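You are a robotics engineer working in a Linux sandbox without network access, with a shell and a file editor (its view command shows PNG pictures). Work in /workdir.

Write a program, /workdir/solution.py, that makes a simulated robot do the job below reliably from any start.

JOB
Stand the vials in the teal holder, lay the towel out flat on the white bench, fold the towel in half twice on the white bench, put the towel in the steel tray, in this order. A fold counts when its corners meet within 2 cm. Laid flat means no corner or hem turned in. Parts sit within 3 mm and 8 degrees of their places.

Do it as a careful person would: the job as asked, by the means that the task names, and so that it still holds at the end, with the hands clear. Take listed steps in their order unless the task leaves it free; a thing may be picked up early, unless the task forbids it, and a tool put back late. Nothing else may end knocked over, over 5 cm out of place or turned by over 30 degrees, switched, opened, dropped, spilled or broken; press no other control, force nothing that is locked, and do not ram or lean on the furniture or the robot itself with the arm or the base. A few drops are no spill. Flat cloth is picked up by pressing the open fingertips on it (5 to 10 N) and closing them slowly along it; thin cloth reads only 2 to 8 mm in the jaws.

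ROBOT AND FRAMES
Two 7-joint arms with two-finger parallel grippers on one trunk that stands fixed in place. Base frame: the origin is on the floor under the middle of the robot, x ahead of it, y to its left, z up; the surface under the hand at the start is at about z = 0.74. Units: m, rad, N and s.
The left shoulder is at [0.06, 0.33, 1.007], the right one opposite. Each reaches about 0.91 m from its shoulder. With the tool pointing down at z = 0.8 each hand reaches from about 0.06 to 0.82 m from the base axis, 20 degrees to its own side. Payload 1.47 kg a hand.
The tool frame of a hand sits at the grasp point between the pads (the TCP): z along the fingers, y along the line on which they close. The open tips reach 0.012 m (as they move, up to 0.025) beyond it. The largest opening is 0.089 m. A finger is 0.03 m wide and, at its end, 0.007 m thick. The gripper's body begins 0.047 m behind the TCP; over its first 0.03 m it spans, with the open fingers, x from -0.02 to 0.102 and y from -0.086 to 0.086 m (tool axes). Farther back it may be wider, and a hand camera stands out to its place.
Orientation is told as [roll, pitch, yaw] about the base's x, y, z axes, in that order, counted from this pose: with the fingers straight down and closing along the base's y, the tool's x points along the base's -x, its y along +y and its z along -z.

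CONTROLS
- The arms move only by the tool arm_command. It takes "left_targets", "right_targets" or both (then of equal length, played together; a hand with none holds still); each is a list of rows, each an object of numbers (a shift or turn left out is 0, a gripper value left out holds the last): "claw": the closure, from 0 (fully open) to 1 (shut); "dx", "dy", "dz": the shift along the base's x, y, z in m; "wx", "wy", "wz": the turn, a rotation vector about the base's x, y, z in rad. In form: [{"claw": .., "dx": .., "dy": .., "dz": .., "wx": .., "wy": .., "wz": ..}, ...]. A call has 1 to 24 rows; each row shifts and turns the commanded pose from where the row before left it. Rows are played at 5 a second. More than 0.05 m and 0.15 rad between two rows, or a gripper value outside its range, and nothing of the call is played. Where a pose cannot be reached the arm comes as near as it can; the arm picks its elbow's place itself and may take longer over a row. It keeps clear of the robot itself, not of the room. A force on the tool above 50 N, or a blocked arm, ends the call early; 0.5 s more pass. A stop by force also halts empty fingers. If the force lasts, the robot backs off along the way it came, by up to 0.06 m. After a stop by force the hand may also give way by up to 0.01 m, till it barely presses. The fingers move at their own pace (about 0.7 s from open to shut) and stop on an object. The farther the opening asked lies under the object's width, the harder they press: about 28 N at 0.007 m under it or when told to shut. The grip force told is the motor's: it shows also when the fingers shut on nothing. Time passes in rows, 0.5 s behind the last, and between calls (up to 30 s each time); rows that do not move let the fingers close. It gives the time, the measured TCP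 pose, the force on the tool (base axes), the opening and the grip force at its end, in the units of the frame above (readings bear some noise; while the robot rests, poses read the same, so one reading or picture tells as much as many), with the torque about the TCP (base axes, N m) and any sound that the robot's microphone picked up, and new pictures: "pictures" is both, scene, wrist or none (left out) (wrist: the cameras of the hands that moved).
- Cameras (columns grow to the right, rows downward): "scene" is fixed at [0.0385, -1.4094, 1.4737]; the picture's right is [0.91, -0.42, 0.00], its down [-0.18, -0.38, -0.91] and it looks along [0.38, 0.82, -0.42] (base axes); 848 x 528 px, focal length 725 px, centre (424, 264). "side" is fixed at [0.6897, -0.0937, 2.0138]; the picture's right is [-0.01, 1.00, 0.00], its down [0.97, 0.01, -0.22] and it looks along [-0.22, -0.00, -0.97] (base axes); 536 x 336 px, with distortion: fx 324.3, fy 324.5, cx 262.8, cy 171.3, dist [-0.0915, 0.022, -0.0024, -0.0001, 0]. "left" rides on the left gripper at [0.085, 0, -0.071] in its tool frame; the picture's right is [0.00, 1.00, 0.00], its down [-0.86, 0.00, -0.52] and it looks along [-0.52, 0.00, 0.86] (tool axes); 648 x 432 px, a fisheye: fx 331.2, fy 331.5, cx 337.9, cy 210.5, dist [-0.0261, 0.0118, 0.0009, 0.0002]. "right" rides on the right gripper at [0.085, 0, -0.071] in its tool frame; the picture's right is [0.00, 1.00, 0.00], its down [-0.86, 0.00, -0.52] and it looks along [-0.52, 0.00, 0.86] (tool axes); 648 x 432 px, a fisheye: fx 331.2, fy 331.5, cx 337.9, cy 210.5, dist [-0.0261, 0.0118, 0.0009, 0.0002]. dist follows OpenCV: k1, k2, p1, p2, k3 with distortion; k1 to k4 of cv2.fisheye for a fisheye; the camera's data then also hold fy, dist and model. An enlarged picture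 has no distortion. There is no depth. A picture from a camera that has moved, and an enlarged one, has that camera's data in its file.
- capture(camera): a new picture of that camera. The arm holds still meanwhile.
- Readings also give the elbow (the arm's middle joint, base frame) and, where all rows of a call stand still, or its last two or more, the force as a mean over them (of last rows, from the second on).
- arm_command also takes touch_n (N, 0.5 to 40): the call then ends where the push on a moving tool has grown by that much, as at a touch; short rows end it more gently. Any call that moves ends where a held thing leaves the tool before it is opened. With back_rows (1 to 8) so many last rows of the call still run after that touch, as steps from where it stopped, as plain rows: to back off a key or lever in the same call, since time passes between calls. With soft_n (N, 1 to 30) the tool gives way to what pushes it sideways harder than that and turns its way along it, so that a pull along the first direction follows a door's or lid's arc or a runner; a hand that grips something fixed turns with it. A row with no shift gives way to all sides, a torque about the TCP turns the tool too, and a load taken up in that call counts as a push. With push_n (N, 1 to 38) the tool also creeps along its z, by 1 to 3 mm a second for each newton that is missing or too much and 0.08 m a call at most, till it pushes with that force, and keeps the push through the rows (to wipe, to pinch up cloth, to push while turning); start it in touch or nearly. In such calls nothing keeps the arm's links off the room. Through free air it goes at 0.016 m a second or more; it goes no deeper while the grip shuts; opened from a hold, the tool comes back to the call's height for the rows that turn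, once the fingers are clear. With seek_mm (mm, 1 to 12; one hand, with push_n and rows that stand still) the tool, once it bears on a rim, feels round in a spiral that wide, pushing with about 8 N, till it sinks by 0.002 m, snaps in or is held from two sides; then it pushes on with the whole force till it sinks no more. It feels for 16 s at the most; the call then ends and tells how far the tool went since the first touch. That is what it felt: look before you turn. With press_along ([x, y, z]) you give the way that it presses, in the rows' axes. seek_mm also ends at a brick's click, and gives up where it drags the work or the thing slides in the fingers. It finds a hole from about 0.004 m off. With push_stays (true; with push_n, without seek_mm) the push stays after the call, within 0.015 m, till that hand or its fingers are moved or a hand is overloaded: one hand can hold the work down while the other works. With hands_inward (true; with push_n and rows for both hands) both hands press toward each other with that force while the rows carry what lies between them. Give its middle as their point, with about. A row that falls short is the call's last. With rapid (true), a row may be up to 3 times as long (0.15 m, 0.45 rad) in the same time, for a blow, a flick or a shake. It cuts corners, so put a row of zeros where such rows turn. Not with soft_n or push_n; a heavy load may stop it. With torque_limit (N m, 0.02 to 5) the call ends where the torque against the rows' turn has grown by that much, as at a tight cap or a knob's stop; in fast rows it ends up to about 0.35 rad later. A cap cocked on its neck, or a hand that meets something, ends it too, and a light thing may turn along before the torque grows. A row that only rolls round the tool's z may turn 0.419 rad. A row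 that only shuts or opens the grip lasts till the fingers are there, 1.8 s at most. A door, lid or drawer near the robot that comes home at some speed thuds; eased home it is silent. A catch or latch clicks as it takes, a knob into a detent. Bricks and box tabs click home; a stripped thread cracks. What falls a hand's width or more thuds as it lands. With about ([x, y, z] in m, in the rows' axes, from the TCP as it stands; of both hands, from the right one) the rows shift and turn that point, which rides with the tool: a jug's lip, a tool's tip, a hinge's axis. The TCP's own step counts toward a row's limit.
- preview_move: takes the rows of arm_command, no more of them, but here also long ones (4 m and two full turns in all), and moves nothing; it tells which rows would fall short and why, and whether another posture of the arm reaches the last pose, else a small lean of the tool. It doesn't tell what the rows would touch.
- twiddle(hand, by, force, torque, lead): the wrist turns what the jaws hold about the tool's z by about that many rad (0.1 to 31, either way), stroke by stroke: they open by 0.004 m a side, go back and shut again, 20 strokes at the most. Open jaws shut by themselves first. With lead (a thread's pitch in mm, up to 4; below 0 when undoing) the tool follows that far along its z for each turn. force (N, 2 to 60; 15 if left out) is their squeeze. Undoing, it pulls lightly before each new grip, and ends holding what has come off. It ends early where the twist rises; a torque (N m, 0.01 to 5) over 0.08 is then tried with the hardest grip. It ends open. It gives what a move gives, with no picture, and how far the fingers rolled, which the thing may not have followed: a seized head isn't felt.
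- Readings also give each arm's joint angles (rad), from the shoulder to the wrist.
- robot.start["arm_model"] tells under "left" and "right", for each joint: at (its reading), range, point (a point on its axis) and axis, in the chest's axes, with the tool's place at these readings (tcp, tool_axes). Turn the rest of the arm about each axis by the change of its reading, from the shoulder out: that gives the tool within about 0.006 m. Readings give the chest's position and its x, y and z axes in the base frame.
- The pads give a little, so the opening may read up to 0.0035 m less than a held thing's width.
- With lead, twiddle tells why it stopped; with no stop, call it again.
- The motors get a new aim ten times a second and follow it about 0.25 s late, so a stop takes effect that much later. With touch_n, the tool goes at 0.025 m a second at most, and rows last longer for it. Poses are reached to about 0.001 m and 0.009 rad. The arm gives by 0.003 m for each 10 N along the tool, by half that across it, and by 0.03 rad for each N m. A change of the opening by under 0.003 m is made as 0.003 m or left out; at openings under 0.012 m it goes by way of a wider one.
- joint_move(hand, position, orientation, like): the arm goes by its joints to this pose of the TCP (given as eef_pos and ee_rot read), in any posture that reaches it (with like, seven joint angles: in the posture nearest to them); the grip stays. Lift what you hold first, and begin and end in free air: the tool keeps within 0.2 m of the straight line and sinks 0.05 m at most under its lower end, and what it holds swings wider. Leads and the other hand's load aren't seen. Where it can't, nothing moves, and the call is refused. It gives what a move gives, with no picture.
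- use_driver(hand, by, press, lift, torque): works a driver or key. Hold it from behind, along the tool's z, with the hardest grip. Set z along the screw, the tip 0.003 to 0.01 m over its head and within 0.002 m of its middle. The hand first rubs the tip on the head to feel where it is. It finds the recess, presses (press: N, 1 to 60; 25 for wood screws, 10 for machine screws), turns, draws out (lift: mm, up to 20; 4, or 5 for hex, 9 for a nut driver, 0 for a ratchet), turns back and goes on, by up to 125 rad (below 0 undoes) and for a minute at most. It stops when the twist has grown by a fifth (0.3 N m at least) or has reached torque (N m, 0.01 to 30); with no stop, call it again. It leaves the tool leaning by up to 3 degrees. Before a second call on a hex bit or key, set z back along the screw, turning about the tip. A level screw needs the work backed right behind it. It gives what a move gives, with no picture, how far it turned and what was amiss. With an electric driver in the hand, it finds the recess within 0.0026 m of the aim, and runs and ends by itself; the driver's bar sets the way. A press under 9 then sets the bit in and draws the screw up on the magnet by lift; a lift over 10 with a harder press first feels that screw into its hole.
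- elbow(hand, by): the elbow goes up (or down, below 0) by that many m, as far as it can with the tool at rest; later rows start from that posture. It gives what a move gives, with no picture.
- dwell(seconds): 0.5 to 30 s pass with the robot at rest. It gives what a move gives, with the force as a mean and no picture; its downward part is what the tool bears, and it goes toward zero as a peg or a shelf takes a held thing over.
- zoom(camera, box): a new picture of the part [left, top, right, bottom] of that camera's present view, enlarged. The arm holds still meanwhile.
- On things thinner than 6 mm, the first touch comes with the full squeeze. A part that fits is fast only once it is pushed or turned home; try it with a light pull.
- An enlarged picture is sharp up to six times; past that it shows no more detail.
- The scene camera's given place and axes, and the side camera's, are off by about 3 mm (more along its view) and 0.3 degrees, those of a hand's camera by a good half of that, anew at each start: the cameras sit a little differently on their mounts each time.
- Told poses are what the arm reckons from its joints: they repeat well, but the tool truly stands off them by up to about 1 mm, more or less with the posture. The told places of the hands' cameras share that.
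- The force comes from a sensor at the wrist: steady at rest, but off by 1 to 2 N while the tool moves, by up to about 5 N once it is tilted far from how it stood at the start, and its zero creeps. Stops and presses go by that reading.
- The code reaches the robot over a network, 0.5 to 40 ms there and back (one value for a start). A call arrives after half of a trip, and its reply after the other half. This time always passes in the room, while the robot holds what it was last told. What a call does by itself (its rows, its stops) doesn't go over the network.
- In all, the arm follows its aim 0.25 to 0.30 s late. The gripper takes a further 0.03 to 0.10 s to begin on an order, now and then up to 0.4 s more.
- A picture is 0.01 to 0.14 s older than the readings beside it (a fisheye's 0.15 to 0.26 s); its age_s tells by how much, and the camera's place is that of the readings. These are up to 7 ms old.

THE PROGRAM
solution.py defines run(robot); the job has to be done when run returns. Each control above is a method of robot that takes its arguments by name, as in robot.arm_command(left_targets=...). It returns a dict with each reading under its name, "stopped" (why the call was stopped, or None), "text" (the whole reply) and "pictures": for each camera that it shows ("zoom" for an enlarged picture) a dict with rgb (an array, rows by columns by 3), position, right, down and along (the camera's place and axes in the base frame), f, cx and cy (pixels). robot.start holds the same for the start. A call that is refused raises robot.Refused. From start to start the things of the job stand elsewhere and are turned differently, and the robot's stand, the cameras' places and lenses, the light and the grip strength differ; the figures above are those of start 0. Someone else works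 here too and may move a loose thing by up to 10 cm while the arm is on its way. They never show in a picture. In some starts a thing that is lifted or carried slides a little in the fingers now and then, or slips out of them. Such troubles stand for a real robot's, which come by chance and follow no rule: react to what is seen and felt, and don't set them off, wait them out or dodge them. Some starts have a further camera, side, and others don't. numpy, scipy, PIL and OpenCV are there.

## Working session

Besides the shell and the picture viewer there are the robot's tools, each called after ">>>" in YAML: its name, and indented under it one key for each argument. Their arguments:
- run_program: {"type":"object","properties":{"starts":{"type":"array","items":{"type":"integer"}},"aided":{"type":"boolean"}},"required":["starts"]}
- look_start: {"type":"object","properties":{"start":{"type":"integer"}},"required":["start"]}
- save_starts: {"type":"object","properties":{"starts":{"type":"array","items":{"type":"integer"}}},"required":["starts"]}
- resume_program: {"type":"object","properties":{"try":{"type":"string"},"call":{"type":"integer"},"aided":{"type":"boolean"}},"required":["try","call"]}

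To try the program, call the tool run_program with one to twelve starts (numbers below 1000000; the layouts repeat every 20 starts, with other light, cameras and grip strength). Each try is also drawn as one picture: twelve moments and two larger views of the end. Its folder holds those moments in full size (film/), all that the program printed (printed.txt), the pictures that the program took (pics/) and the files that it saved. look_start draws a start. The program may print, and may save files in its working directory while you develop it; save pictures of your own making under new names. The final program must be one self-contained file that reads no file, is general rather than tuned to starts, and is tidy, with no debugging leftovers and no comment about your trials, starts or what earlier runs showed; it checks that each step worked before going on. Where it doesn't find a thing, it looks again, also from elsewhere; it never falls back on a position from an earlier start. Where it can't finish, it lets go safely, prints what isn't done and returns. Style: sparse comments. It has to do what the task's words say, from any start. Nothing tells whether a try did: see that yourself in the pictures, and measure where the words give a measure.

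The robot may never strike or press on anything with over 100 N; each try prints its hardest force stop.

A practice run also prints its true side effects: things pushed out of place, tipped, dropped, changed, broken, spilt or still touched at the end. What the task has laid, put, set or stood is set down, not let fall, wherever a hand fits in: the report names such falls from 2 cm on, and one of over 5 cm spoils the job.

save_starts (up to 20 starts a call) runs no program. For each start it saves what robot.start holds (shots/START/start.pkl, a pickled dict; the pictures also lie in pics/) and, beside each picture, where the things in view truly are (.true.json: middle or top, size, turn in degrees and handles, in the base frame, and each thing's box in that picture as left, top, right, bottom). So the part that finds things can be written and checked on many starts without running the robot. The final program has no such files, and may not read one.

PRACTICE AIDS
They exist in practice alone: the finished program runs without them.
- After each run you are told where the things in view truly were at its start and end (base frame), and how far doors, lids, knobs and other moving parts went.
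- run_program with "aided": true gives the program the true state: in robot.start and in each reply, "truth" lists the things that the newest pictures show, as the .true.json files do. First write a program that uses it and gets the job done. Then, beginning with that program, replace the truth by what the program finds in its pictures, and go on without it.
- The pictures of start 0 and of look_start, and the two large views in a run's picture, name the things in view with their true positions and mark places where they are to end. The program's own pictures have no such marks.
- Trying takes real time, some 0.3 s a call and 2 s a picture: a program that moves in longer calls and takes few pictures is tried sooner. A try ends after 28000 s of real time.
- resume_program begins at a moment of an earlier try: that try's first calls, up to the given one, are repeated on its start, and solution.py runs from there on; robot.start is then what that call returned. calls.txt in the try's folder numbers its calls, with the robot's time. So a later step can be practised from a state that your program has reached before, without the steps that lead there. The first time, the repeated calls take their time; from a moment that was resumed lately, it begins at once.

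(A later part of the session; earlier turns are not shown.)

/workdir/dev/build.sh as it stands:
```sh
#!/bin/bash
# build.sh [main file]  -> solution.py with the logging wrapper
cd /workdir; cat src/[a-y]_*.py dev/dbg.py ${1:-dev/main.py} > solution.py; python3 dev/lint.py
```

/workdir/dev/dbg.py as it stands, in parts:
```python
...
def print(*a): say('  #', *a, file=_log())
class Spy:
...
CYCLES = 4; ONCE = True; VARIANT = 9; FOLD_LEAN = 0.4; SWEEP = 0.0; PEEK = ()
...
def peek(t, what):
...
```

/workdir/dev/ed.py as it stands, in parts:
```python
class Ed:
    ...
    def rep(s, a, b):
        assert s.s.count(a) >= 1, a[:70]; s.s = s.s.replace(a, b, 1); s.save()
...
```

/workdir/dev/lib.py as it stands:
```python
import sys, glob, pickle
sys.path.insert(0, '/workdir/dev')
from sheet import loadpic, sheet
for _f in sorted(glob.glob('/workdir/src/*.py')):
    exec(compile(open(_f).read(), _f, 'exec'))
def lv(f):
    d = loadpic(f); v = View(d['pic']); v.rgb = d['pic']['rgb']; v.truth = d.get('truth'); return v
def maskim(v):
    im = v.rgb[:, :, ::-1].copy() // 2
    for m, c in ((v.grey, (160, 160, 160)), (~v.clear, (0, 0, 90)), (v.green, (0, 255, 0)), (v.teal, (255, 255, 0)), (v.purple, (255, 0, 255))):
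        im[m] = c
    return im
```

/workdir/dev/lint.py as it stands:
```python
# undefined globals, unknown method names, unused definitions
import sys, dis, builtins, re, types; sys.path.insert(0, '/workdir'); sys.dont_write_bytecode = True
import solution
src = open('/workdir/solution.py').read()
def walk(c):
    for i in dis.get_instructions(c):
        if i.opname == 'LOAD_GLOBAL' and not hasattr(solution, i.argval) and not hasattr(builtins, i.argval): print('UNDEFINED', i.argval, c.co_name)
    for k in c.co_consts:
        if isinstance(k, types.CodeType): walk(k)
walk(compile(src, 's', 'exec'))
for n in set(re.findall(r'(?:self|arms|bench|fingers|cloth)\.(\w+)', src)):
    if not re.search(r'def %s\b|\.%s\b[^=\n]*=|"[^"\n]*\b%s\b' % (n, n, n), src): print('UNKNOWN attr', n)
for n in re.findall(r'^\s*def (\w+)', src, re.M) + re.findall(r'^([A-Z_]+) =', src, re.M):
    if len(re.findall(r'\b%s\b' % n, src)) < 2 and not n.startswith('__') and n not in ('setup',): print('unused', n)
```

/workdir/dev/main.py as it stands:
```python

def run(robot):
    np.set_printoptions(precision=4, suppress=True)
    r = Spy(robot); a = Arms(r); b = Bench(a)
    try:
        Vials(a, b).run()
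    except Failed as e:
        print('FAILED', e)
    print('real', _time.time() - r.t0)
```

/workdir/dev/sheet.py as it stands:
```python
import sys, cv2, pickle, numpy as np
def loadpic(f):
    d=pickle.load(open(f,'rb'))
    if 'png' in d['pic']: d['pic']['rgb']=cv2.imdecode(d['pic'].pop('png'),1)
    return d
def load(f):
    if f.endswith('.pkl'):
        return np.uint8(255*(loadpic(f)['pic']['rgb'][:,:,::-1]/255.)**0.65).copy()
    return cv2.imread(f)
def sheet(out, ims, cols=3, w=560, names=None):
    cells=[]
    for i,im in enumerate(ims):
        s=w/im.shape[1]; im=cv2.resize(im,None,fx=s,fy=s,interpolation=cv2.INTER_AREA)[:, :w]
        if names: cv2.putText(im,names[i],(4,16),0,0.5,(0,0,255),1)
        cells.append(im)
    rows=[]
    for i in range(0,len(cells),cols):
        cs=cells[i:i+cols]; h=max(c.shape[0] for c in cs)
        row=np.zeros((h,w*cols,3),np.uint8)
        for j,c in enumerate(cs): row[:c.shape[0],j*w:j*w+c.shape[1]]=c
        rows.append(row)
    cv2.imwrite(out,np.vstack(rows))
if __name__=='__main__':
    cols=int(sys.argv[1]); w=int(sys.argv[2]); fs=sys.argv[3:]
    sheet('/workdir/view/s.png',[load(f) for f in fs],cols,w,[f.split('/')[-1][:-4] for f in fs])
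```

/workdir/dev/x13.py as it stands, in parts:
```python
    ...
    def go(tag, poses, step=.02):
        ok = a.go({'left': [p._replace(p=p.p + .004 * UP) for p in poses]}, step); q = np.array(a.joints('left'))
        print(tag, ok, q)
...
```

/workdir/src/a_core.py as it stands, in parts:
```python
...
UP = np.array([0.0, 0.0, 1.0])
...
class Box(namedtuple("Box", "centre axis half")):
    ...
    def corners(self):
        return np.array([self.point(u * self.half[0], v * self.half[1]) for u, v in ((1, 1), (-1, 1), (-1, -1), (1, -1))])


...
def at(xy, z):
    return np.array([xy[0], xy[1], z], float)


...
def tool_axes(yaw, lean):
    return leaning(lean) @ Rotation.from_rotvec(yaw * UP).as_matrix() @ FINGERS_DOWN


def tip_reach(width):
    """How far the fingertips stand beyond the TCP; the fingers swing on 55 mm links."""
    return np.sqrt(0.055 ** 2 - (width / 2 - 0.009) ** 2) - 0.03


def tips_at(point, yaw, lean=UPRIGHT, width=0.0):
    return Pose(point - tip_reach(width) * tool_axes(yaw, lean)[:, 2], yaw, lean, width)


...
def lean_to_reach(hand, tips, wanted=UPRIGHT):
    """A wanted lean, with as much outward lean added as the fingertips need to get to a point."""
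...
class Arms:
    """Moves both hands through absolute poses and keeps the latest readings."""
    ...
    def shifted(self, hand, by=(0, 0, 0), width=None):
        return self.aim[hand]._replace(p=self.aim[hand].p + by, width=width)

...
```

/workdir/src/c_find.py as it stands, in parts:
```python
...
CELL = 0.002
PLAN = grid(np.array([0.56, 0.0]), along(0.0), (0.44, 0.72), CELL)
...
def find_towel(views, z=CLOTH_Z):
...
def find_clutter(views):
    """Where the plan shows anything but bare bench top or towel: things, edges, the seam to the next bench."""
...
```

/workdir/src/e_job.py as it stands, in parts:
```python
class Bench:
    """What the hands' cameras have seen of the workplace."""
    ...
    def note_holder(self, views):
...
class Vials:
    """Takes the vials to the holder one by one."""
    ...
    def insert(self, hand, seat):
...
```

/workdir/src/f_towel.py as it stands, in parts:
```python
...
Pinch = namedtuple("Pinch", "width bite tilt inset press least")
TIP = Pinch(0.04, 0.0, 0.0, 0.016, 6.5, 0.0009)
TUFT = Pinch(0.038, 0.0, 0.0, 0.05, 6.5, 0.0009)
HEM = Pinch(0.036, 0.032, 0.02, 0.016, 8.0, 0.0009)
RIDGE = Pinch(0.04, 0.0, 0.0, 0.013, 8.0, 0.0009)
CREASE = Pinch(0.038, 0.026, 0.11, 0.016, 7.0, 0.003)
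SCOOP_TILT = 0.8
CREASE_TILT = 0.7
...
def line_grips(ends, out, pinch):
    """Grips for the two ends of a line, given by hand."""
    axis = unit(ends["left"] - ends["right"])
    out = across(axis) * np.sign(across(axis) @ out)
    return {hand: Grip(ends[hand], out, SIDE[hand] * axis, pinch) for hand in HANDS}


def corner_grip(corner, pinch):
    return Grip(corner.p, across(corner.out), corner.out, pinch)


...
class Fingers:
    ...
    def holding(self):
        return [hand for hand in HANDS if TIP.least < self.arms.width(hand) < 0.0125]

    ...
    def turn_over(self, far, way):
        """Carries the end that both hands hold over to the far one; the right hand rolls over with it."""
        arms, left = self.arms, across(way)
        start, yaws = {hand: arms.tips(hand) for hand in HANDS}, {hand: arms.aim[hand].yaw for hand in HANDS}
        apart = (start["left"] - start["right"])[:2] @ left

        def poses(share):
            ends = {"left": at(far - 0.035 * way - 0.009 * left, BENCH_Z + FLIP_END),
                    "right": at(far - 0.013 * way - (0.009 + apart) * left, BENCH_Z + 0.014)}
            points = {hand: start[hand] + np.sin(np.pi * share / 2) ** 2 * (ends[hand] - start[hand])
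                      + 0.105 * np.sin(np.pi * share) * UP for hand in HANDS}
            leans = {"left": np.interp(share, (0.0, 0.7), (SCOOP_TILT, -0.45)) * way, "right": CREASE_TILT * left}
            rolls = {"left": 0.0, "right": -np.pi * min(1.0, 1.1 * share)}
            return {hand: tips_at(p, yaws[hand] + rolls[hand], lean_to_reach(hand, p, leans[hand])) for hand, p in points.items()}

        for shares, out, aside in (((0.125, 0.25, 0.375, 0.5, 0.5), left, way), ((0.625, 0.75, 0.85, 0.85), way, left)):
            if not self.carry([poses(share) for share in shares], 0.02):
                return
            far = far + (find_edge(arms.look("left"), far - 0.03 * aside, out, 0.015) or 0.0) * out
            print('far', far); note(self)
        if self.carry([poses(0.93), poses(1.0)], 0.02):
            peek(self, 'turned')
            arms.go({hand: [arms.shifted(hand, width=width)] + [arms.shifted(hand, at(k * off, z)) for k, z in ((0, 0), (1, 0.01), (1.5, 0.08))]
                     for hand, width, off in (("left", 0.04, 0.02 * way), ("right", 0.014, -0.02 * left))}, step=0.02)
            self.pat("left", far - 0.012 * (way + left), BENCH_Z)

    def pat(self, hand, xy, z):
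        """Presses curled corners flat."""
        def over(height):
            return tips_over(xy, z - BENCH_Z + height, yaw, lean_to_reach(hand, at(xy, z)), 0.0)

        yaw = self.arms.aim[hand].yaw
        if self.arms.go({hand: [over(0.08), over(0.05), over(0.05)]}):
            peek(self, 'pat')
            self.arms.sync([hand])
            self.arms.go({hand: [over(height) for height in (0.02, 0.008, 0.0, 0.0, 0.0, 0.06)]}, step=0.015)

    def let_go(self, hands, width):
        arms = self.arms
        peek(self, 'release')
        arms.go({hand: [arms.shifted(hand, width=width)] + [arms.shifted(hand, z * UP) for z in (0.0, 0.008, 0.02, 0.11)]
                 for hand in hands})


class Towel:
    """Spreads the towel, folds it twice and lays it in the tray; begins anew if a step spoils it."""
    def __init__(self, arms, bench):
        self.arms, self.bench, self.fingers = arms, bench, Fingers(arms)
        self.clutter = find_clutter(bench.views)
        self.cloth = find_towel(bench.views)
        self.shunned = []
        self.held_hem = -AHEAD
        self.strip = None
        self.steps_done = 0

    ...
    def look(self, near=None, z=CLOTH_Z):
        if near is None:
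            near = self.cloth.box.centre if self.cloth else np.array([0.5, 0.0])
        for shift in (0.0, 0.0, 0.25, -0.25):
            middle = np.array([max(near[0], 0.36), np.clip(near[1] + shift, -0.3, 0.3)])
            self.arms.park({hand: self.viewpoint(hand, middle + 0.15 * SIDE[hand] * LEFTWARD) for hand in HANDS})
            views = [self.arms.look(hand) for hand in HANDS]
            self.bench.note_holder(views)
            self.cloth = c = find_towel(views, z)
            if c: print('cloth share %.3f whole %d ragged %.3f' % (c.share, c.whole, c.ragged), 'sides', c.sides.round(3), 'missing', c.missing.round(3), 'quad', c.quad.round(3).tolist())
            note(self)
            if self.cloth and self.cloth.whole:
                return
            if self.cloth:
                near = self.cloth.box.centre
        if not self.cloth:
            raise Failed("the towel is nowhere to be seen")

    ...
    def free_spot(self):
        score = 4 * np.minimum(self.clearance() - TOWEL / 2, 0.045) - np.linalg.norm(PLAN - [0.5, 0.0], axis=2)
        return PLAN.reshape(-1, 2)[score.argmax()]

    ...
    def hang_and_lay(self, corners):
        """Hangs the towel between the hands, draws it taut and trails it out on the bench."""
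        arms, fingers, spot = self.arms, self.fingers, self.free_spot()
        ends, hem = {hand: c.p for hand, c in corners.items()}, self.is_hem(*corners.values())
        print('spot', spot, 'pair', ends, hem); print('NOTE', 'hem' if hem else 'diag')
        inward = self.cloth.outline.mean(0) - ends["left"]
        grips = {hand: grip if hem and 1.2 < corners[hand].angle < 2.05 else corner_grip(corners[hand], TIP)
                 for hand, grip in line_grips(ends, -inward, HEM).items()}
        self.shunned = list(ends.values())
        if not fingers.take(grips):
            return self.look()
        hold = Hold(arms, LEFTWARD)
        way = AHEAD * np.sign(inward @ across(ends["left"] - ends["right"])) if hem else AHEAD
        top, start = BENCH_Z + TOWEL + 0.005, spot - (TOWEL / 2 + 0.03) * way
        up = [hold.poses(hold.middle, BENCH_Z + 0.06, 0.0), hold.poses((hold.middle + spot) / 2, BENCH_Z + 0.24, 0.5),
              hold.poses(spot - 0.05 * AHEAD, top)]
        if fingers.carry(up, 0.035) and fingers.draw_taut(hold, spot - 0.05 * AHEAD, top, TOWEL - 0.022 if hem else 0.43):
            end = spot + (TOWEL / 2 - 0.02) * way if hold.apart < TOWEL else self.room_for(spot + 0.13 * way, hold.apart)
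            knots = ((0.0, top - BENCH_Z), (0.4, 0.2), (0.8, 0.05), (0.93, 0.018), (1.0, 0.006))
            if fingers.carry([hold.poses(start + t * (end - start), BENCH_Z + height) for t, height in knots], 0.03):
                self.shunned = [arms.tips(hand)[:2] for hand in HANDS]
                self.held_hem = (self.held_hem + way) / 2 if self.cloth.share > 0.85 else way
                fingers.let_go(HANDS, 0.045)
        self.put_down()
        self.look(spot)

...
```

```bash
cd /workdir && cat dev/ed.py dev/main_all.py && python3 - <<'E'
import sys; sys.path.insert(0,'dev')
from ed import Ed
e=Ed('src/f_towel.py')
e.rep('''TIP = Pinch(0.04, 0.0, 0.0, 0.016, 6.5, 0.0009)
TUFT = Pinch(0.038, 0.0, 0.0, 0.05, 6.5, 0.0009)
HEM = Pinch(0.036, 0.032, 0.02, 0.016, 8.0, 0.0009)
RIDGE = Pinch(0.04, 0.0, 0.0, 0.013, 8.0, 0.0009)''','''TIP = Pinch(0.04, 0.0, 0.0, 0.016, 6.5, 0.0014)
TUFT = Pinch(0.04, 0.0, 0.0, 0.046, 6.5, 0.0014)
HEM = Pinch(0.036, 0.032, 0.02, 0.016, 8.0, 0.0014)
RIDGE = Pinch(0.04, 0.0, 0.0, 0.013, 8.0, 0.0014)''')
e.rep("if TIP.least < self.arms.width(hand) < 0.0125]","if 0.0009 < self.arms.width(hand) < 0.0125]")
e.rep('''        grips = {hand: grip if hem and 1.2 < corners[hand].angle < 2.05 else corner_grip(corners[hand], TIP)
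                 for hand, grip in line_grips(ends, -inward, HEM).items()}
''','''        if hem:
            grips = {hand: grip if 1.2 < corners[hand].angle < 2.05 else corner_grip(corners[hand], TIP)
                     for hand, grip in line_grips(ends, -inward, HEM).items()}
        else:
            # a pinch at the very tip curls it, which only suits the corner that is taken again
            grips = {"left": corner_grip(corners["left"], TIP), "right": corner_grip(corners["right"], TUFT)}
''')
e.rep("TOWEL - 0.022 if hem else 0.43)","TOWEL - 0.022 if hem else 0.39)")
e.rep('''            leans = {"left": np.interp(share, (0.0, 0.7), (SCOOP_TILT, -0.45)) * way, "right": CREASE_TILT * left}
''','''            off_forearm = np.interp(share, (0.0, 0.125, 0.25, 0.5), (0.0, 0.22, 0.22, 0.0)) * left
            leans = {"left": np.interp(share, (0.0, 0.7), (SCOOP_TILT, -0.45)) * way + off_forearm, "right": CREASE_TILT * left}
''')
e.rep('''            arms.go({hand: [arms.shifted(hand, width=width)] + [arms.shifted(hand, at(k * off, z)) for k, z in ((0, 0), (1, 0.01), (1.5, 0.08))]
                     for hand, width, off in (("left", 0.04, 0.02 * way), ("right", 0.014, -0.02 * left))}, step=0.02)
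''','''            arms.go({hand: [arms.shifted(hand, width=width)] + [self.away(hand, at(k * off, z)) for k, z in ((0, 0), (1, 0.01), (1.5, 0.07))]
                     for hand, width, off in (("left", 0.04, 0.02 * way), ("right", 0.014, -0.02 * left))}, step=0.02)
''')
e.rep('''    def pat(self, hand, xy, z):''','''    def away(self, hand, by):
        """The present pose with the fingertips shifted, leaning farther out if the arm needs it."""
        aim = self.arms.aim[hand]
        point = aim.p + tip_reach(0.0) * tool_axes(aim.yaw, aim.lean)[:, 2] + by
        return tips_at(point, aim.yaw, lean_to_reach(hand, point, aim.lean))._replace(width=None)

    def pat(self, hand, xy, z):''')
e.rep('''        arms.go({hand: [arms.shifted(hand, width=width)] + [arms.shifted(hand, z * UP) for z in (0.0, 0.008, 0.02, 0.11)]
''','''        arms.go({hand: [arms.shifted(hand, width=width)] + [self.away(hand, z * UP) for z in (0.0, 0.008, 0.02, 0.11)]
''')
e.rep('''        self.clutter = find_clutter(bench.views)
        self.cloth = find_towel(bench.views)
''','''        self.clutter = None
        self.cloth = find_towel(bench.views)
''')
e.rep('''            self.bench.note_holder(views)
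            self.cloth = c =''','''            self.bench.note_holder(views)
            self.clutter = find_clutter(self.bench.views + views)
            self.cloth = c =''')
E
python3 - <<'E'
exec(open('/workdir/dev/lib.py').read())
import time
ims=[];names=[]
for d in ('runs/067_start411','runs/067_start400'):
    fs=sorted(glob.glob(d+'/p*.pkl')); vs=[lv(f) for f in fs if 'zoom' not in f]; vs=[v for v in vs if v.origin[2]>1.1]
    for k in (2,4,6):
        t=time.time(); c=find_clutter(vs[:2]+vs[k:k+2]); print(time.time()-t)
        im=np.uint8(np.dstack([c]*3))*120
        for x in np.arange(.2,1,.1): im[int((x-PLAN[0,0,0])/CELL)]=(0,0,255)
        for y in np.arange(-.6,.7,.2): im[:,int((y-PLAN[0,0,1])/CELL)]=(0,0,255)
        ims+=[im]; names+=[d[-3:]]
sheet('/workdir/view/s.png',ims,3,500,names)
E
```

```text
class Ed:
    def __init__(s, p): s.p = '/workdir/' + p; s.s = open(s.p).read()
    def rep(s, a, b):
        assert s.s.count(a) >= 1, a[:70]; s.s = s.s.replace(a, b, 1); s.save()
    def between(s, a, b, new):
        i = s.s.index(a); j = s.s.index(b, i) if b else len(s.s); s.s = s.s[:i] + new + s.s[j:]; s.save()
    def save(s): open(s.p, 'w').write(s.s)

def run(robot):
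    global DOUBLE_RIDGE, PEEK, VARIANT, FOLD_SLACK, CYCLES, ONCE
    PEEK = ('hang',); CYCLES = 6; ONCE = True
    np.set_printoptions(precision=4, suppress=True, legacy='1.25')
    h = int(np.asarray(robot.start['pictures']['scene']['rgb'], np.int64).sum())
    FOLD_SLACK = 0.02
    r = Spy(robot); a = Arms(r); b = Bench(a); r.limit = 1700
    try:
        Vials(a, b).run()
        Towel(a, b).run()
        print('DONE')
    except Failed as e:
        print('FAILED', e)
    except Exception:
        import traceback; print('FAILED crash', traceback.format_exc())
    print('real', _time.time() - r.t0)
0.3265109062194824
0.30144238471984863
0.29514336585998535
0.29662322998046875
0.2953224182128906
0.2893490791320801
```

View /workdir/view/s.png

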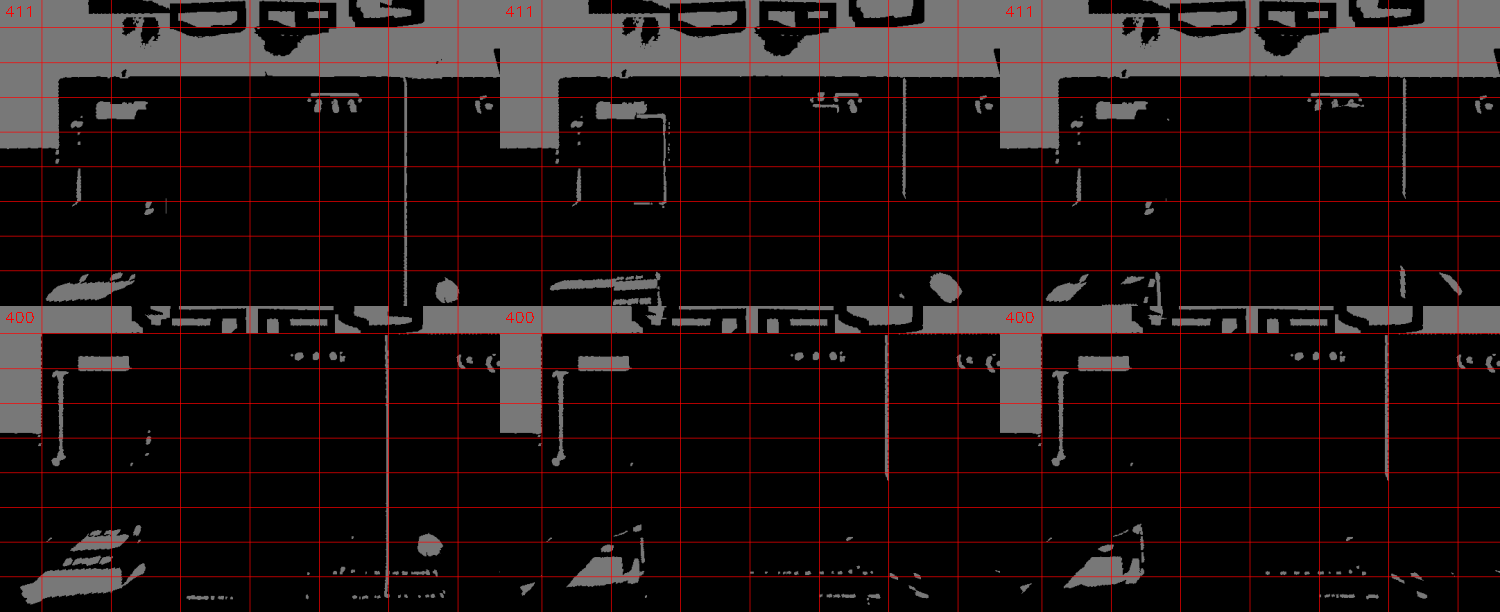

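```bash
cd /workdir && sed -i 's/self.clearance() - TOWEL \/ 2, 0.045)/self.clearance() - TOWEL \/ 2, 0.04)/' src/f_towel.py && cat > dev/main_all.py <<'E'

def run(robot):
    global PEEK, VARIANT, FOLD_SLACK, CYCLES, ONCE
    PEEK = ('lying',); CYCLES = 5; ONCE = True
    np.set_printoptions(precision=4, suppress=True, legacy='1.25')
    FOLD_SLACK = 0.02
    r = Spy(robot); a = Arms(r); b = Bench(a); r.limit = 2400
    fold, once = Towel.fold_again, Towel.fold_once
    def fold_again(self):
        global PEEK
        PEEK = ('scooped', 'turned', 'lying'); return fold(self)
    def fold_once(self):
        peek(self, 'lying'); return once(self)
    Towel.fold_again, Towel.fold_once = fold_again, fold_once
    try:
        Vials(a, b).run()
        Towel(a, b).run()
        print('DONE')
    except Failed as e:
        print('FAILED', e)
    except Exception:
        import traceback; print('FAILED crash', traceback.format_exc())
    print('real', _time.time() - r.t0)
E
dev/build.sh dev/main_all.py && python3 dev/mock.py | tail -5
```

```text
UNKNOWN attr LOOKOUTS
0 None done 108
11 None done 108
4 None done 108
19 10 done 135
1 60 done 191
```

>>> run_program:
  starts: [449,450,452,453,454,456,457,458,451,455,459,444]
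  aided: true

```text
start 449: the program ran to its end; ended at 320 s after 171 calls; force stops 0; side effects: none; picture: runs/069_start449/film.png
truly, at the start (base frame, m): spore vial middle [0.261, 0.24, 0.774], turned -90.0 degrees; spore vial middle [0.261, 0.195, 0.774], turned -90.0 degrees; spore vial middle [0.261, 0.15, 0.774], turned -90.0 degrees; towel middle [0.473, 0.19, 0.761], its own corners [[0.473, 0.168, 0.741], [0.423, 0.067, 0.75], [0.546, 0.221, 0.741], [0.496, 0.336, 0.741]], 24% lying open; white bench top [0.543, -0.105, 0.74], turned -90.0 degrees; tray top [0.427, -0.415, 0.744], turned -90.0 degrees; steel tray middle [0.409, -0.415, 0.76], turned -90.0 degrees
truly, at the end (base frame, m): spore vial middle [0.278, -0.372, 0.774], turned -91.0 degrees; spore vial middle [0.279, -0.417, 0.774], turned -90.0 degrees; spore vial middle [0.28, -0.462, 0.774], turned -90.0 degrees; towel middle [0.423, -0.407, 0.747], its own corners [[0.507, -0.318, 0.748], [0.503, -0.321, 0.754], [0.497, -0.317, 0.745], [0.504, -0.315, 0.747]], 26% lying open; white bench top [0.543, -0.105, 0.74], turned -90.0 degrees; tray top [0.422, -0.416, 0.744], turned -90.0 degrees; steel tray middle [0.404, -0.416, 0.76], turned -90.0 degrees

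start 450: the program ran to its end; ended at 340 s after 182 calls; force stops 0; side effects: none; picture: runs/069_start450/film.png
truly, at the start (base frame, m): spore vial middle [0.261, 0.34, 0.774], turned -90.0 degrees; spore vial middle [0.261, 0.295, 0.774], turned -90.0 degrees; spore vial middle [0.261, 0.25, 0.774], turned -90.0 degrees; towel middle [0.473, 0.29, 0.761], its own corners [[0.473, 0.268, 0.741], [0.423, 0.167, 0.75], [0.546, 0.321, 0.741], [0.496, 0.436, 0.741]], 24% lying open; white bench top [0.543, -0.005, 0.74], turned -90.0 degrees; tray top [0.427, -0.315, 0.744], turned -90.0 degrees; measuring flask middle [0.809, 0.395, 0.845], turned -80.0 degrees; steel tray middle [0.409, -0.315, 0.76], turned -90.0 degrees; measuring cylinder middle [0.809, 0.615, 0.865], turned -100.0 degrees
truly, at the end (base frame, m): spore vial middle [0.283, -0.27, 0.774], turned -90.0 degrees; spore vial middle [0.284, -0.315, 0.774], turned -90.0 degrees; spore vial middle [0.284, -0.36, 0.774], turned -89.0 degrees; towel middle [0.562, -0.01, 0.749], its own corners [[0.641, 0.064, 0.748], [0.629, 0.065, 0.753], [0.639, 0.082, 0.741], [0.644, 0.081, 0.742]], 22% lying open; white bench top [0.543, -0.005, 0.74], turned -90.0 degrees; tray top [0.427, -0.315, 0.744], turned -90.0 degrees

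start 452: the program ran to its end; ended at 346 s after 184 calls; force stops 0; side effects: none; picture: runs/069_start452/film.png
truly, at the start (base frame, m): spore vial middle [0.261, 0.24, 0.774], turned -90.0 degrees; spore vial middle [0.261, 0.195, 0.774], turned -90.0 degrees; spore vial middle [0.261, 0.15, 0.774], turned -90.0 degrees; towel middle [0.473, 0.19, 0.761], its own corners [[0.473, 0.168, 0.741], [0.423, 0.067, 0.75], [0.546, 0.221, 0.741], [0.496, 0.336, 0.741]], 24% lying open; white bench top [0.543, -0.105, 0.74], turned -90.0 degrees; tray top [0.427, -0.415, 0.744], turned -90.0 degrees; measuring flask middle [0.809, 0.295, 0.845], turned -80.0 degrees; measuring cylinder middle [0.809, 0.515, 0.865], turned -100.0 degrees; steel tray middle [0.409, -0.415, 0.76], turned -90.0 degrees; guard filter middle [0.399, 0.695, 0.765], turned -90.0 degrees
truly, at the end (base frame, m): spore vial middle [0.285, -0.37, 0.774], turned -91.0 degrees; spore vial middle [0.284, -0.414, 0.774], turned -90.0 degrees; spore vial middle [0.284, -0.46, 0.774], turned -91.0 degrees; towel middle [0.427, -0.414, 0.748], its own corners [[0.52, -0.334, 0.752], [0.5, -0.324, 0.754], [0.519, -0.33, 0.745], [0.523, -0.342, 0.746]], 26% lying open; white bench top [0.543, -0.105, 0.74], turned -90.0 degrees; tray top [0.427, -0.415, 0.744], turned -90.0 degrees; steel tray middle [0.409, -0.415, 0.76], turned -90.0 degrees

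start 453: the program ran to its end; ended at 309 s after 164 calls; force stops 0; side effects: none; picture: runs/069_start453/film.png
truly, at the start (base frame, m): spore vial middle [0.261, 0.24, 0.774], turned -90.0 degrees; spore vial middle [0.261, 0.195, 0.774], turned -90.0 degrees; spore vial middle [0.261, 0.15, 0.774], turned -90.0 degrees; towel middle [0.473, 0.19, 0.761], its own corners [[0.473, 0.168, 0.741], [0.423, 0.067, 0.75], [0.546, 0.221, 0.741], [0.496, 0.336, 0.741]], 24% lying open; white bench top [0.543, -0.105, 0.74], turned -90.0 degrees; tray top [0.427, -0.415, 0.744], turned -90.0 degrees; measuring flask middle [0.809, 0.295, 0.845], turned -80.0 degrees
truly, at the end (base frame, m): spore vial middle [0.284, -0.37, 0.774], turned -90.0 degrees; spore vial middle [0.285, -0.415, 0.774], turned -90.0 degrees; spore vial middle [0.284, -0.461, 0.774], turned -90.0 degrees; towel middle [0.435, -0.413, 0.748], its own corners [[0.524, -0.332, 0.754], [0.518, -0.33, 0.755], [0.515, -0.325, 0.745], [0.521, -0.326, 0.746]], 26% lying open; white bench top [0.543, -0.105, 0.74], turned -90.0 degrees; tray top [0.427, -0.415, 0.744], turned -90.0 degrees; steel tray middle [0.409, -0.415, 0.76], turned -90.0 degrees

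start 454: the program ran to its end; ended at 318 s after 170 calls; force stops 0; side effects: none; picture: runs/069_start454/film.png
truly, at the start (base frame, m): spore vial middle [0.261, 0.34, 0.774], turned -90.0 degrees; spore vial middle [0.261, 0.295, 0.774], turned -90.0 degrees; spore vial middle [0.261, 0.25, 0.774], turned -90.0 degrees; towel middle [0.473, 0.29, 0.761], its own corners [[0.473, 0.268, 0.741], [0.423, 0.167, 0.75], [0.546, 0.321, 0.741], [0.496, 0.436, 0.741]], 24% lying open; white bench top [0.543, -0.005, 0.74], turned -90.0 degrees; tray top [0.427, -0.315, 0.744], turned -90.0 degrees; steel tray middle [0.409, -0.315, 0.76], turned -90.0 degrees
truly, at the end (base frame, m): spore vial middle [0.287, -0.271, 0.774], turned -88.0 degrees; spore vial middle [0.287, -0.316, 0.774], turned -91.0 degrees; spore vial middle [0.288, -0.361, 0.774], turned -57.0 degrees; towel middle [0.442, -0.305, 0.748], its own corners [[0.531, -0.218, 0.749], [0.529, -0.22, 0.751], [0.524, -0.227, 0.745], [0.53, -0.232, 0.745]], 27% lying open; white bench top [0.543, -0.005, 0.74], turned -90.0 degrees; tray top [0.43, -0.315, 0.744], turned -90.0 degrees; steel tray middle [0.412, -0.316, 0.76], turned -90.0 degrees

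start 456: the program ran to its end; ended at 323 s after 173 calls; force stops 0; side effects: none; picture: runs/069_start456/film.png
truly, at the start (base frame, m): spore vial middle [0.261, 0.24, 0.774], turned -90.0 degrees; spore vial middle [0.261, 0.195, 0.774], turned -90.0 degrees; spore vial middle [0.261, 0.15, 0.774], turned -90.0 degrees; towel middle [0.473, 0.19, 0.761], its own corners [[0.473, 0.168, 0.741], [0.423, 0.067, 0.75], [0.546, 0.221, 0.741], [0.496, 0.336, 0.741]], 24% lying open; white bench top [0.543, -0.105, 0.74], turned -90.0 degrees; tray top [0.427, -0.415, 0.744], turned -90.0 degrees; steel tray middle [0.409, -0.415, 0.76], turned -90.0 degrees
truly, at the end (base frame, m): spore vial middle [0.285, -0.37, 0.774], turned -90.0 degrees; spore vial middle [0.285, -0.416, 0.774], turned -90.0 degrees; spore vial middle [0.285, -0.46, 0.774], turned -90.0 degrees; towel middle [0.443, -0.409, 0.747], its own corners [[0.53, -0.324, 0.752], [0.524, -0.32, 0.754], [0.523, -0.322, 0.745], [0.529, -0.322, 0.747]], 27% lying open; white bench top [0.543, -0.105, 0.74], turned -90.0 degrees; tray top [0.427, -0.415, 0.744], turned -90.0 degrees; steel tray middle [0.409, -0.415, 0.76], turned -90.0 degrees

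start 457: the program ran to its end; ended at 324 s after 168 calls; force stops 0; side effects: none; picture: runs/069_start457/film.png
truly, at the start (base frame, m): spore vial middle [0.261, 0.34, 0.774], turned -90.0 degrees; spore vial middle [0.261, 0.295, 0.774], turned -90.0 degrees; spore vial middle [0.261, 0.25, 0.774], turned -90.0 degrees; towel middle [0.473, 0.29, 0.761], its own corners [[0.473, 0.268, 0.741], [0.423, 0.167, 0.75], [0.546, 0.321, 0.741], [0.496, 0.436, 0.741]], 24% lying open; white bench top [0.543, -0.005, 0.74], turned -90.0 degrees; tray top [0.427, -0.315, 0.744], turned -90.0 degrees; steel tray middle [0.409, -0.315, 0.76], turned -90.0 degrees
truly, at the end (base frame, m): spore vial middle [0.284, -0.271, 0.774], turned -66.0 degrees; spore vial middle [0.284, -0.316, 0.774], turned -90.0 degrees; spore vial middle [0.284, -0.361, 0.774], turned -91.0 degrees; towel middle [0.439, -0.31, 0.747], its own corners [[0.524, -0.22, 0.751], [0.519, -0.221, 0.753], [0.518, -0.224, 0.745], [0.522, -0.224, 0.747]], 26% lying open; white bench top [0.543, -0.005, 0.74], turned -90.0 degrees; tray top [0.427, -0.315, 0.744], turned -90.0 degrees; steel tray middle [0.409, -0.315, 0.76], turned -90.0 degrees

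start 458: the program ran to its end; ended at 310 s after 167 calls; force stops 0; side effects: none; picture: runs/069_start458/film.png
truly, at the start (base frame, m): spore vial middle [0.261, 0.34, 0.774], turned -90.0 degrees; spore vial middle [0.261, 0.295, 0.774], turned -90.0 degrees; spore vial middle [0.261, 0.25, 0.774], turned -90.0 degrees; towel middle [0.473, 0.29, 0.761], its own corners [[0.473, 0.268, 0.741], [0.423, 0.167, 0.75], [0.546, 0.321, 0.741], [0.496, 0.436, 0.741]], 24% lying open; white bench top [0.543, -0.005, 0.74], turned -90.0 degrees; tray top [0.427, -0.315, 0.744], turned -90.0 degrees; measuring flask middle [0.809, 0.395, 0.845], turned -80.0 degrees; measuring cylinder middle [0.809, 0.615, 0.865], turned -100.0 degrees; steel tray middle [0.409, -0.315, 0.76], turned -90.0 degrees
truly, at the end (base frame, m): spore vial middle [0.284, -0.27, 0.774], turned -90.0 degrees; spore vial middle [0.283, -0.315, 0.774], turned -84.0 degrees; spore vial middle [0.284, -0.36, 0.774], turned -89.0 degrees; towel middle [0.441, -0.308, 0.747], its own corners [[0.526, -0.224, 0.75], [0.525, -0.222, 0.754], [0.521, -0.222, 0.745], [0.527, -0.223, 0.747]], 26% lying open; white bench top [0.543, -0.005, 0.74], turned -90.0 degrees; tray top [0.427, -0.315, 0.744], turned -90.0 degrees; steel tray middle [0.409, -0.315, 0.76], turned -90.0 degrees

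start 451: the program ran to its end; ended at 340 s after 186 calls; force stops 0; side effects: none; picture: runs/069_start451/film.png
truly, at the start (base frame, m): spore vial middle [0.411, 0.29, 0.774], turned -90.0 degrees; spore vial middle [0.411, 0.245, 0.774], turned -90.0 degrees; spore vial middle [0.411, 0.2, 0.774], turned -90.0 degrees; towel middle [0.623, 0.24, 0.761], its own corners [[0.623, 0.218, 0.741], [0.573, 0.117, 0.75], [0.696, 0.271, 0.741], [0.646, 0.386, 0.741]], 24% lying open; white bench top [0.693, -0.055, 0.74], turned -90.0 degrees; tray top [0.577, -0.365, 0.744], turned -90.0 degrees; steel tray middle [0.559, -0.365, 0.76], turned -90.0 degrees
truly, at the end (base frame, m): spore vial middle [0.431, -0.322, 0.774], turned -89.0 degrees; spore vial middle [0.431, -0.367, 0.774], turned -90.0 degrees; spore vial middle [0.432, -0.412, 0.774], turned -89.0 degrees; towel middle [0.669, -0.149, 0.757], its own corners [[0.618, -0.059, 0.748], [0.744, -0.054, 0.744], [0.576, -0.089, 0.741], [0.597, -0.076, 0.741]], 19% lying open; white bench top [0.693, -0.055, 0.74], turned -90.0 degrees; tray top [0.575, -0.366, 0.744], turned -90.0 degrees; steel tray middle [0.557, -0.366, 0.76], turned -90.0 degrees

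start 455: the program ran to its end; ended at 221 s after 133 calls; force stops 0; side effects: none; picture: runs/069_start455/film.png
truly, at the start (base frame, m): spore vial middle [0.411, 0.29, 0.774], turned -90.0 degrees; spore vial middle [0.411, 0.245, 0.774], turned -90.0 degrees; spore vial middle [0.411, 0.2, 0.774], turned -90.0 degrees; towel middle [0.623, 0.24, 0.761], its own corners [[0.623, 0.218, 0.741], [0.573, 0.117, 0.75], [0.696, 0.271, 0.741], [0.646, 0.386, 0.741]], 24% lying open; white bench top [0.693, -0.055, 0.74], turned -90.0 degrees; tray top [0.577, -0.365, 0.744], turned -90.0 degrees; steel tray middle [0.559, -0.365, 0.76], turned -90.0 degrees
truly, at the end (base frame, m): spore vial middle [0.434, -0.321, 0.774], turned -90.0 degrees; spore vial middle [0.433, -0.365, 0.774], turned -79.0 degrees; spore vial middle [0.434, -0.411, 0.774], turned -90.0 degrees; towel middle [0.571, 0.01, 0.752], its own corners [[0.504, -0.018, 0.742], [0.483, -0.091, 0.747], [0.624, 0.006, 0.741], [0.678, 0.178, 0.754]], 35% lying open; white bench top [0.693, -0.055, 0.74], turned -90.0 degrees; tray top [0.577, -0.365, 0.744], turned -90.0 degrees; steel tray middle [0.559, -0.365, 0.76], turned -90.0 degrees

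start 459: the program ran to its end; ended at 318 s after 171 calls; force stops 0; side effects: none; picture: runs/069_start459/film.png
truly, at the start (base frame, m): spore vial middle [0.311, 0.39, 0.774], turned -90.0 degrees; spore vial middle [0.311, 0.345, 0.774], turned -90.0 degrees; spore vial middle [0.311, 0.3, 0.774], turned -90.0 degrees; towel middle [0.523, 0.34, 0.761], its own corners [[0.523, 0.318, 0.741], [0.473, 0.217, 0.75], [0.596, 0.371, 0.741], [0.546, 0.486, 0.741]], 24% lying open; white bench top [0.593, 0.045, 0.74], turned -90.0 degrees; tray top [0.477, -0.265, 0.744], turned -90.0 degrees; steel tray middle [0.459, -0.265, 0.76], turned -90.0 degrees
truly, at the end (base frame, m): spore vial middle [0.333, -0.22, 0.774], turned -90.0 degrees; spore vial middle [0.333, -0.265, 0.774], turned -103.0 degrees; spore vial middle [0.334, -0.31, 0.774], turned -90.0 degrees; towel middle [0.486, -0.256, 0.747], its own corners [[0.574, -0.172, 0.755], [0.567, -0.173, 0.756], [0.566, -0.168, 0.745], [0.571, -0.168, 0.747]], 26% lying open; white bench top [0.593, 0.045, 0.74], turned -90.0 degrees; tray top [0.477, -0.265, 0.744], turned -90.0 degrees; steel tray middle [0.459, -0.265, 0.76], turned -90.0 degrees

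start 444: the program ran to its end; ended at 347 s after 195 calls; force stops 0; side effects: none; picture: runs/069_start444/film.png
truly, at the start (base frame, m): spore vial middle [0.361, 0.24, 0.774], turned -90.0 degrees; spore vial middle [0.361, 0.195, 0.774], turned -90.0 degrees; spore vial middle [0.361, 0.15, 0.774], turned -90.0 degrees; towel middle [0.573, 0.19, 0.761], its own corners [[0.573, 0.168, 0.741], [0.523, 0.067, 0.75], [0.646, 0.221, 0.741], [0.596, 0.336, 0.741]], 24% lying open; white bench top [0.643, -0.105, 0.74], turned -90.0 degrees; tray top [0.527, -0.415, 0.744], turned -90.0 degrees; steel tray middle [0.509, -0.415, 0.76], turned -90.0 degrees
truly, at the end (base frame, m): spore vial middle [0.384, -0.37, 0.774], turned -91.0 degrees; spore vial middle [0.383, -0.416, 0.774], turned -89.0 degrees; spore vial middle [0.383, -0.461, 0.774], turned -101.0 degrees; towel middle [0.526, -0.408, 0.748], its own corners [[0.612, -0.317, 0.754], [0.607, -0.318, 0.755], [0.598, -0.32, 0.745], [0.606, -0.319, 0.747]], 26% lying open; white bench top [0.643, -0.105, 0.74], turned -90.0 degrees; tray top [0.527, -0.415, 0.744], turned -90.0 degrees; steel tray middle [0.509, -0.415, 0.76], turned -90.0 degrees
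```

```bash
cd /workdir; cp -r src old/src069; python3 dev/flips.py runs/069* | sed 's/s1[23][0-9]-2.. r.. m[0-9]* D279 [^ ]* //'; SKIP=3 COLS=8 PACK=1 python3 dev/story.py runs/069_start450 runs/069_start451 runs/069_start452 runs/069_start455 runs/069_start444
```

```text
069:444 | d d h | D2,6 | z25,21 w2.9,2.4 s165-182 r3 m7 D18 [[2,-2,16,6],[2,-2,-4,0],[2,0,2,6]] | w4.3 z3,7 w6.0,4.3 s178-182 r2 m7 D17 [[4,-4,10,5],[0,0,2,2],[2,0,9,10]] DONE
069:449 | d h | D7,9 | z30,23 w2.8,2.4 s175-182 r2 m7 D10 [[3,-3,5,0],[1,-1,-1,3],[1,0,3,9]] | w4.0 z4,11 w6.0,4.0 s176-181 r2 m4 D12 [[4,-4,6,2],[1,-1,-2,-5],[2,0,3,9]] DONE
069:450 | d h | D6,13 | z29,23 w2.7,2.4 s178-185 r3 m5 D13 [[3,-3,2,-3],[0,0,-4,1],[1,0,4,12]] | w2.4 w4.1 z8,13 w0.0,3.5 z8,13 w0.0,3.5 z8,13 w0.0,3.5 s130-209 r25 m16 D25 [[2,-2,0,-12],[0,0,-18,-16],[1,0,7,12]] FAILED the tow
069:451 | d h | D3,5 | z26,34 w2.8,2.4 s165-187 r3 m7 D23 [[0,0,13,22],[2,-2,-4,-4],[1,0,4,0]] | w4.6 z6,1 w11.5,4.6 z6,1 w4.6,4.6 !168 right hand out of reach,appr !169 right hand out of reach,appr !170 right hand out of reach,appr s111-204 r27 m23 D172 [[10,-10,158,32],[6,-6,28,24],[0,0,3,7]] FAILED the tow
069:452 | d h | D7,17 | z23,24 w2.7,2.5 s177-188 r2 m7 D25 [[3,-3,-5,-6],[-8,8,14,16],[2,0,4,5]] | !131 stopped in row 1 (right hand w2.5 w4.0 z8,9 w10.0,4.0 z8,10 w9.5,4.0 z8,11 w4.5,4.0 s174-188 r2 m14 D30 [[2,-2,-1,-21],[-6,6,2,12],[1,0,7,9]] DONE
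069:453 | d h | D5,6 | z24,20 w2.9,2.5 s170-184 r3 m9 D11 [[2,-2,8,1],[2,-2,0,4],[2,0,5,7]] | w4.0 z9,11 w4.7,4.0 s176-186 r3 m10 D15 [[3,-3,6,0],[0,0,-6,-4],[1,0,9,10]] DONE
069:454 s118-224 r26 m11 D279 [[25,-25,98,48],[50,-50,104,218],[0,9,0,0]] | d h | D4,5 | z27,23 w2.9,2.4 s167-182 r2 m5 D19 [[0,0,18,12],[0,0,2,2],[0,1,1,3]] | w4.5 z2,5 w5.1,4.5 s174-187 r3 m12 D15 [[-3,3,4,2],[2,-2,12,10],[0,0,4,6]] DONE
069:455 | d d h h s FAILED the tow
069:456 | d h | D5,7 | z22,19 w2.7,2.4 s175-186 r3 m9 D12 [[2,-2,5,-1],[2,-2,-8,-4],[1,0,7,9]] | w2.4 w4.9 z9,12 w5.9,4.9 s177-183 r2 m4 D10 [[3,-3,4,-2],[0,0,-2,2],[2,0,7,9]] DONE
069:457 | d h | D3,5 | z27,21 w2.7,2.4 s179-184 r2 m4 D13 [[1,-1,4,-5],[2,-2,2,6],[1,0,5,10]] | w4.4 z7,11 w6.0,4.4 s179-189 r2 m7 D9 [[2,-2,4,-1],[0,0,4,3],[2,0,6,8]] DONE
069:458 | d h | D4,7 | z21,21 w2.9,2.4 s177-182 r2 m4 D10 [[2,-2,-2,-4],[0,0,0,2],[1,0,7,9]] | w4.8 z8,10 w5.9,4.8 s180-181 r2 m6 D10 [[3,-3,2,1],[0,0,-2,0],[2,0,5,9]] DONE
069:459 s119-225 r29 m20 D279 [[25,-25,98,48],[50,-50,104,218],[0,9,0,0]] | d h | D5,7 | z23,20 w2.9,2.3 s178-184 r3 m5 D13 [[2,-2,0,-6],[0,0,2,6],[2,0,10,11]] | w4.4 z13,13 w6.4,4.4 s174-187 r4 m9 D13 [[2,-2,6,-2],[0,0,-4,-5],[2,0,10,11]] DONE
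```

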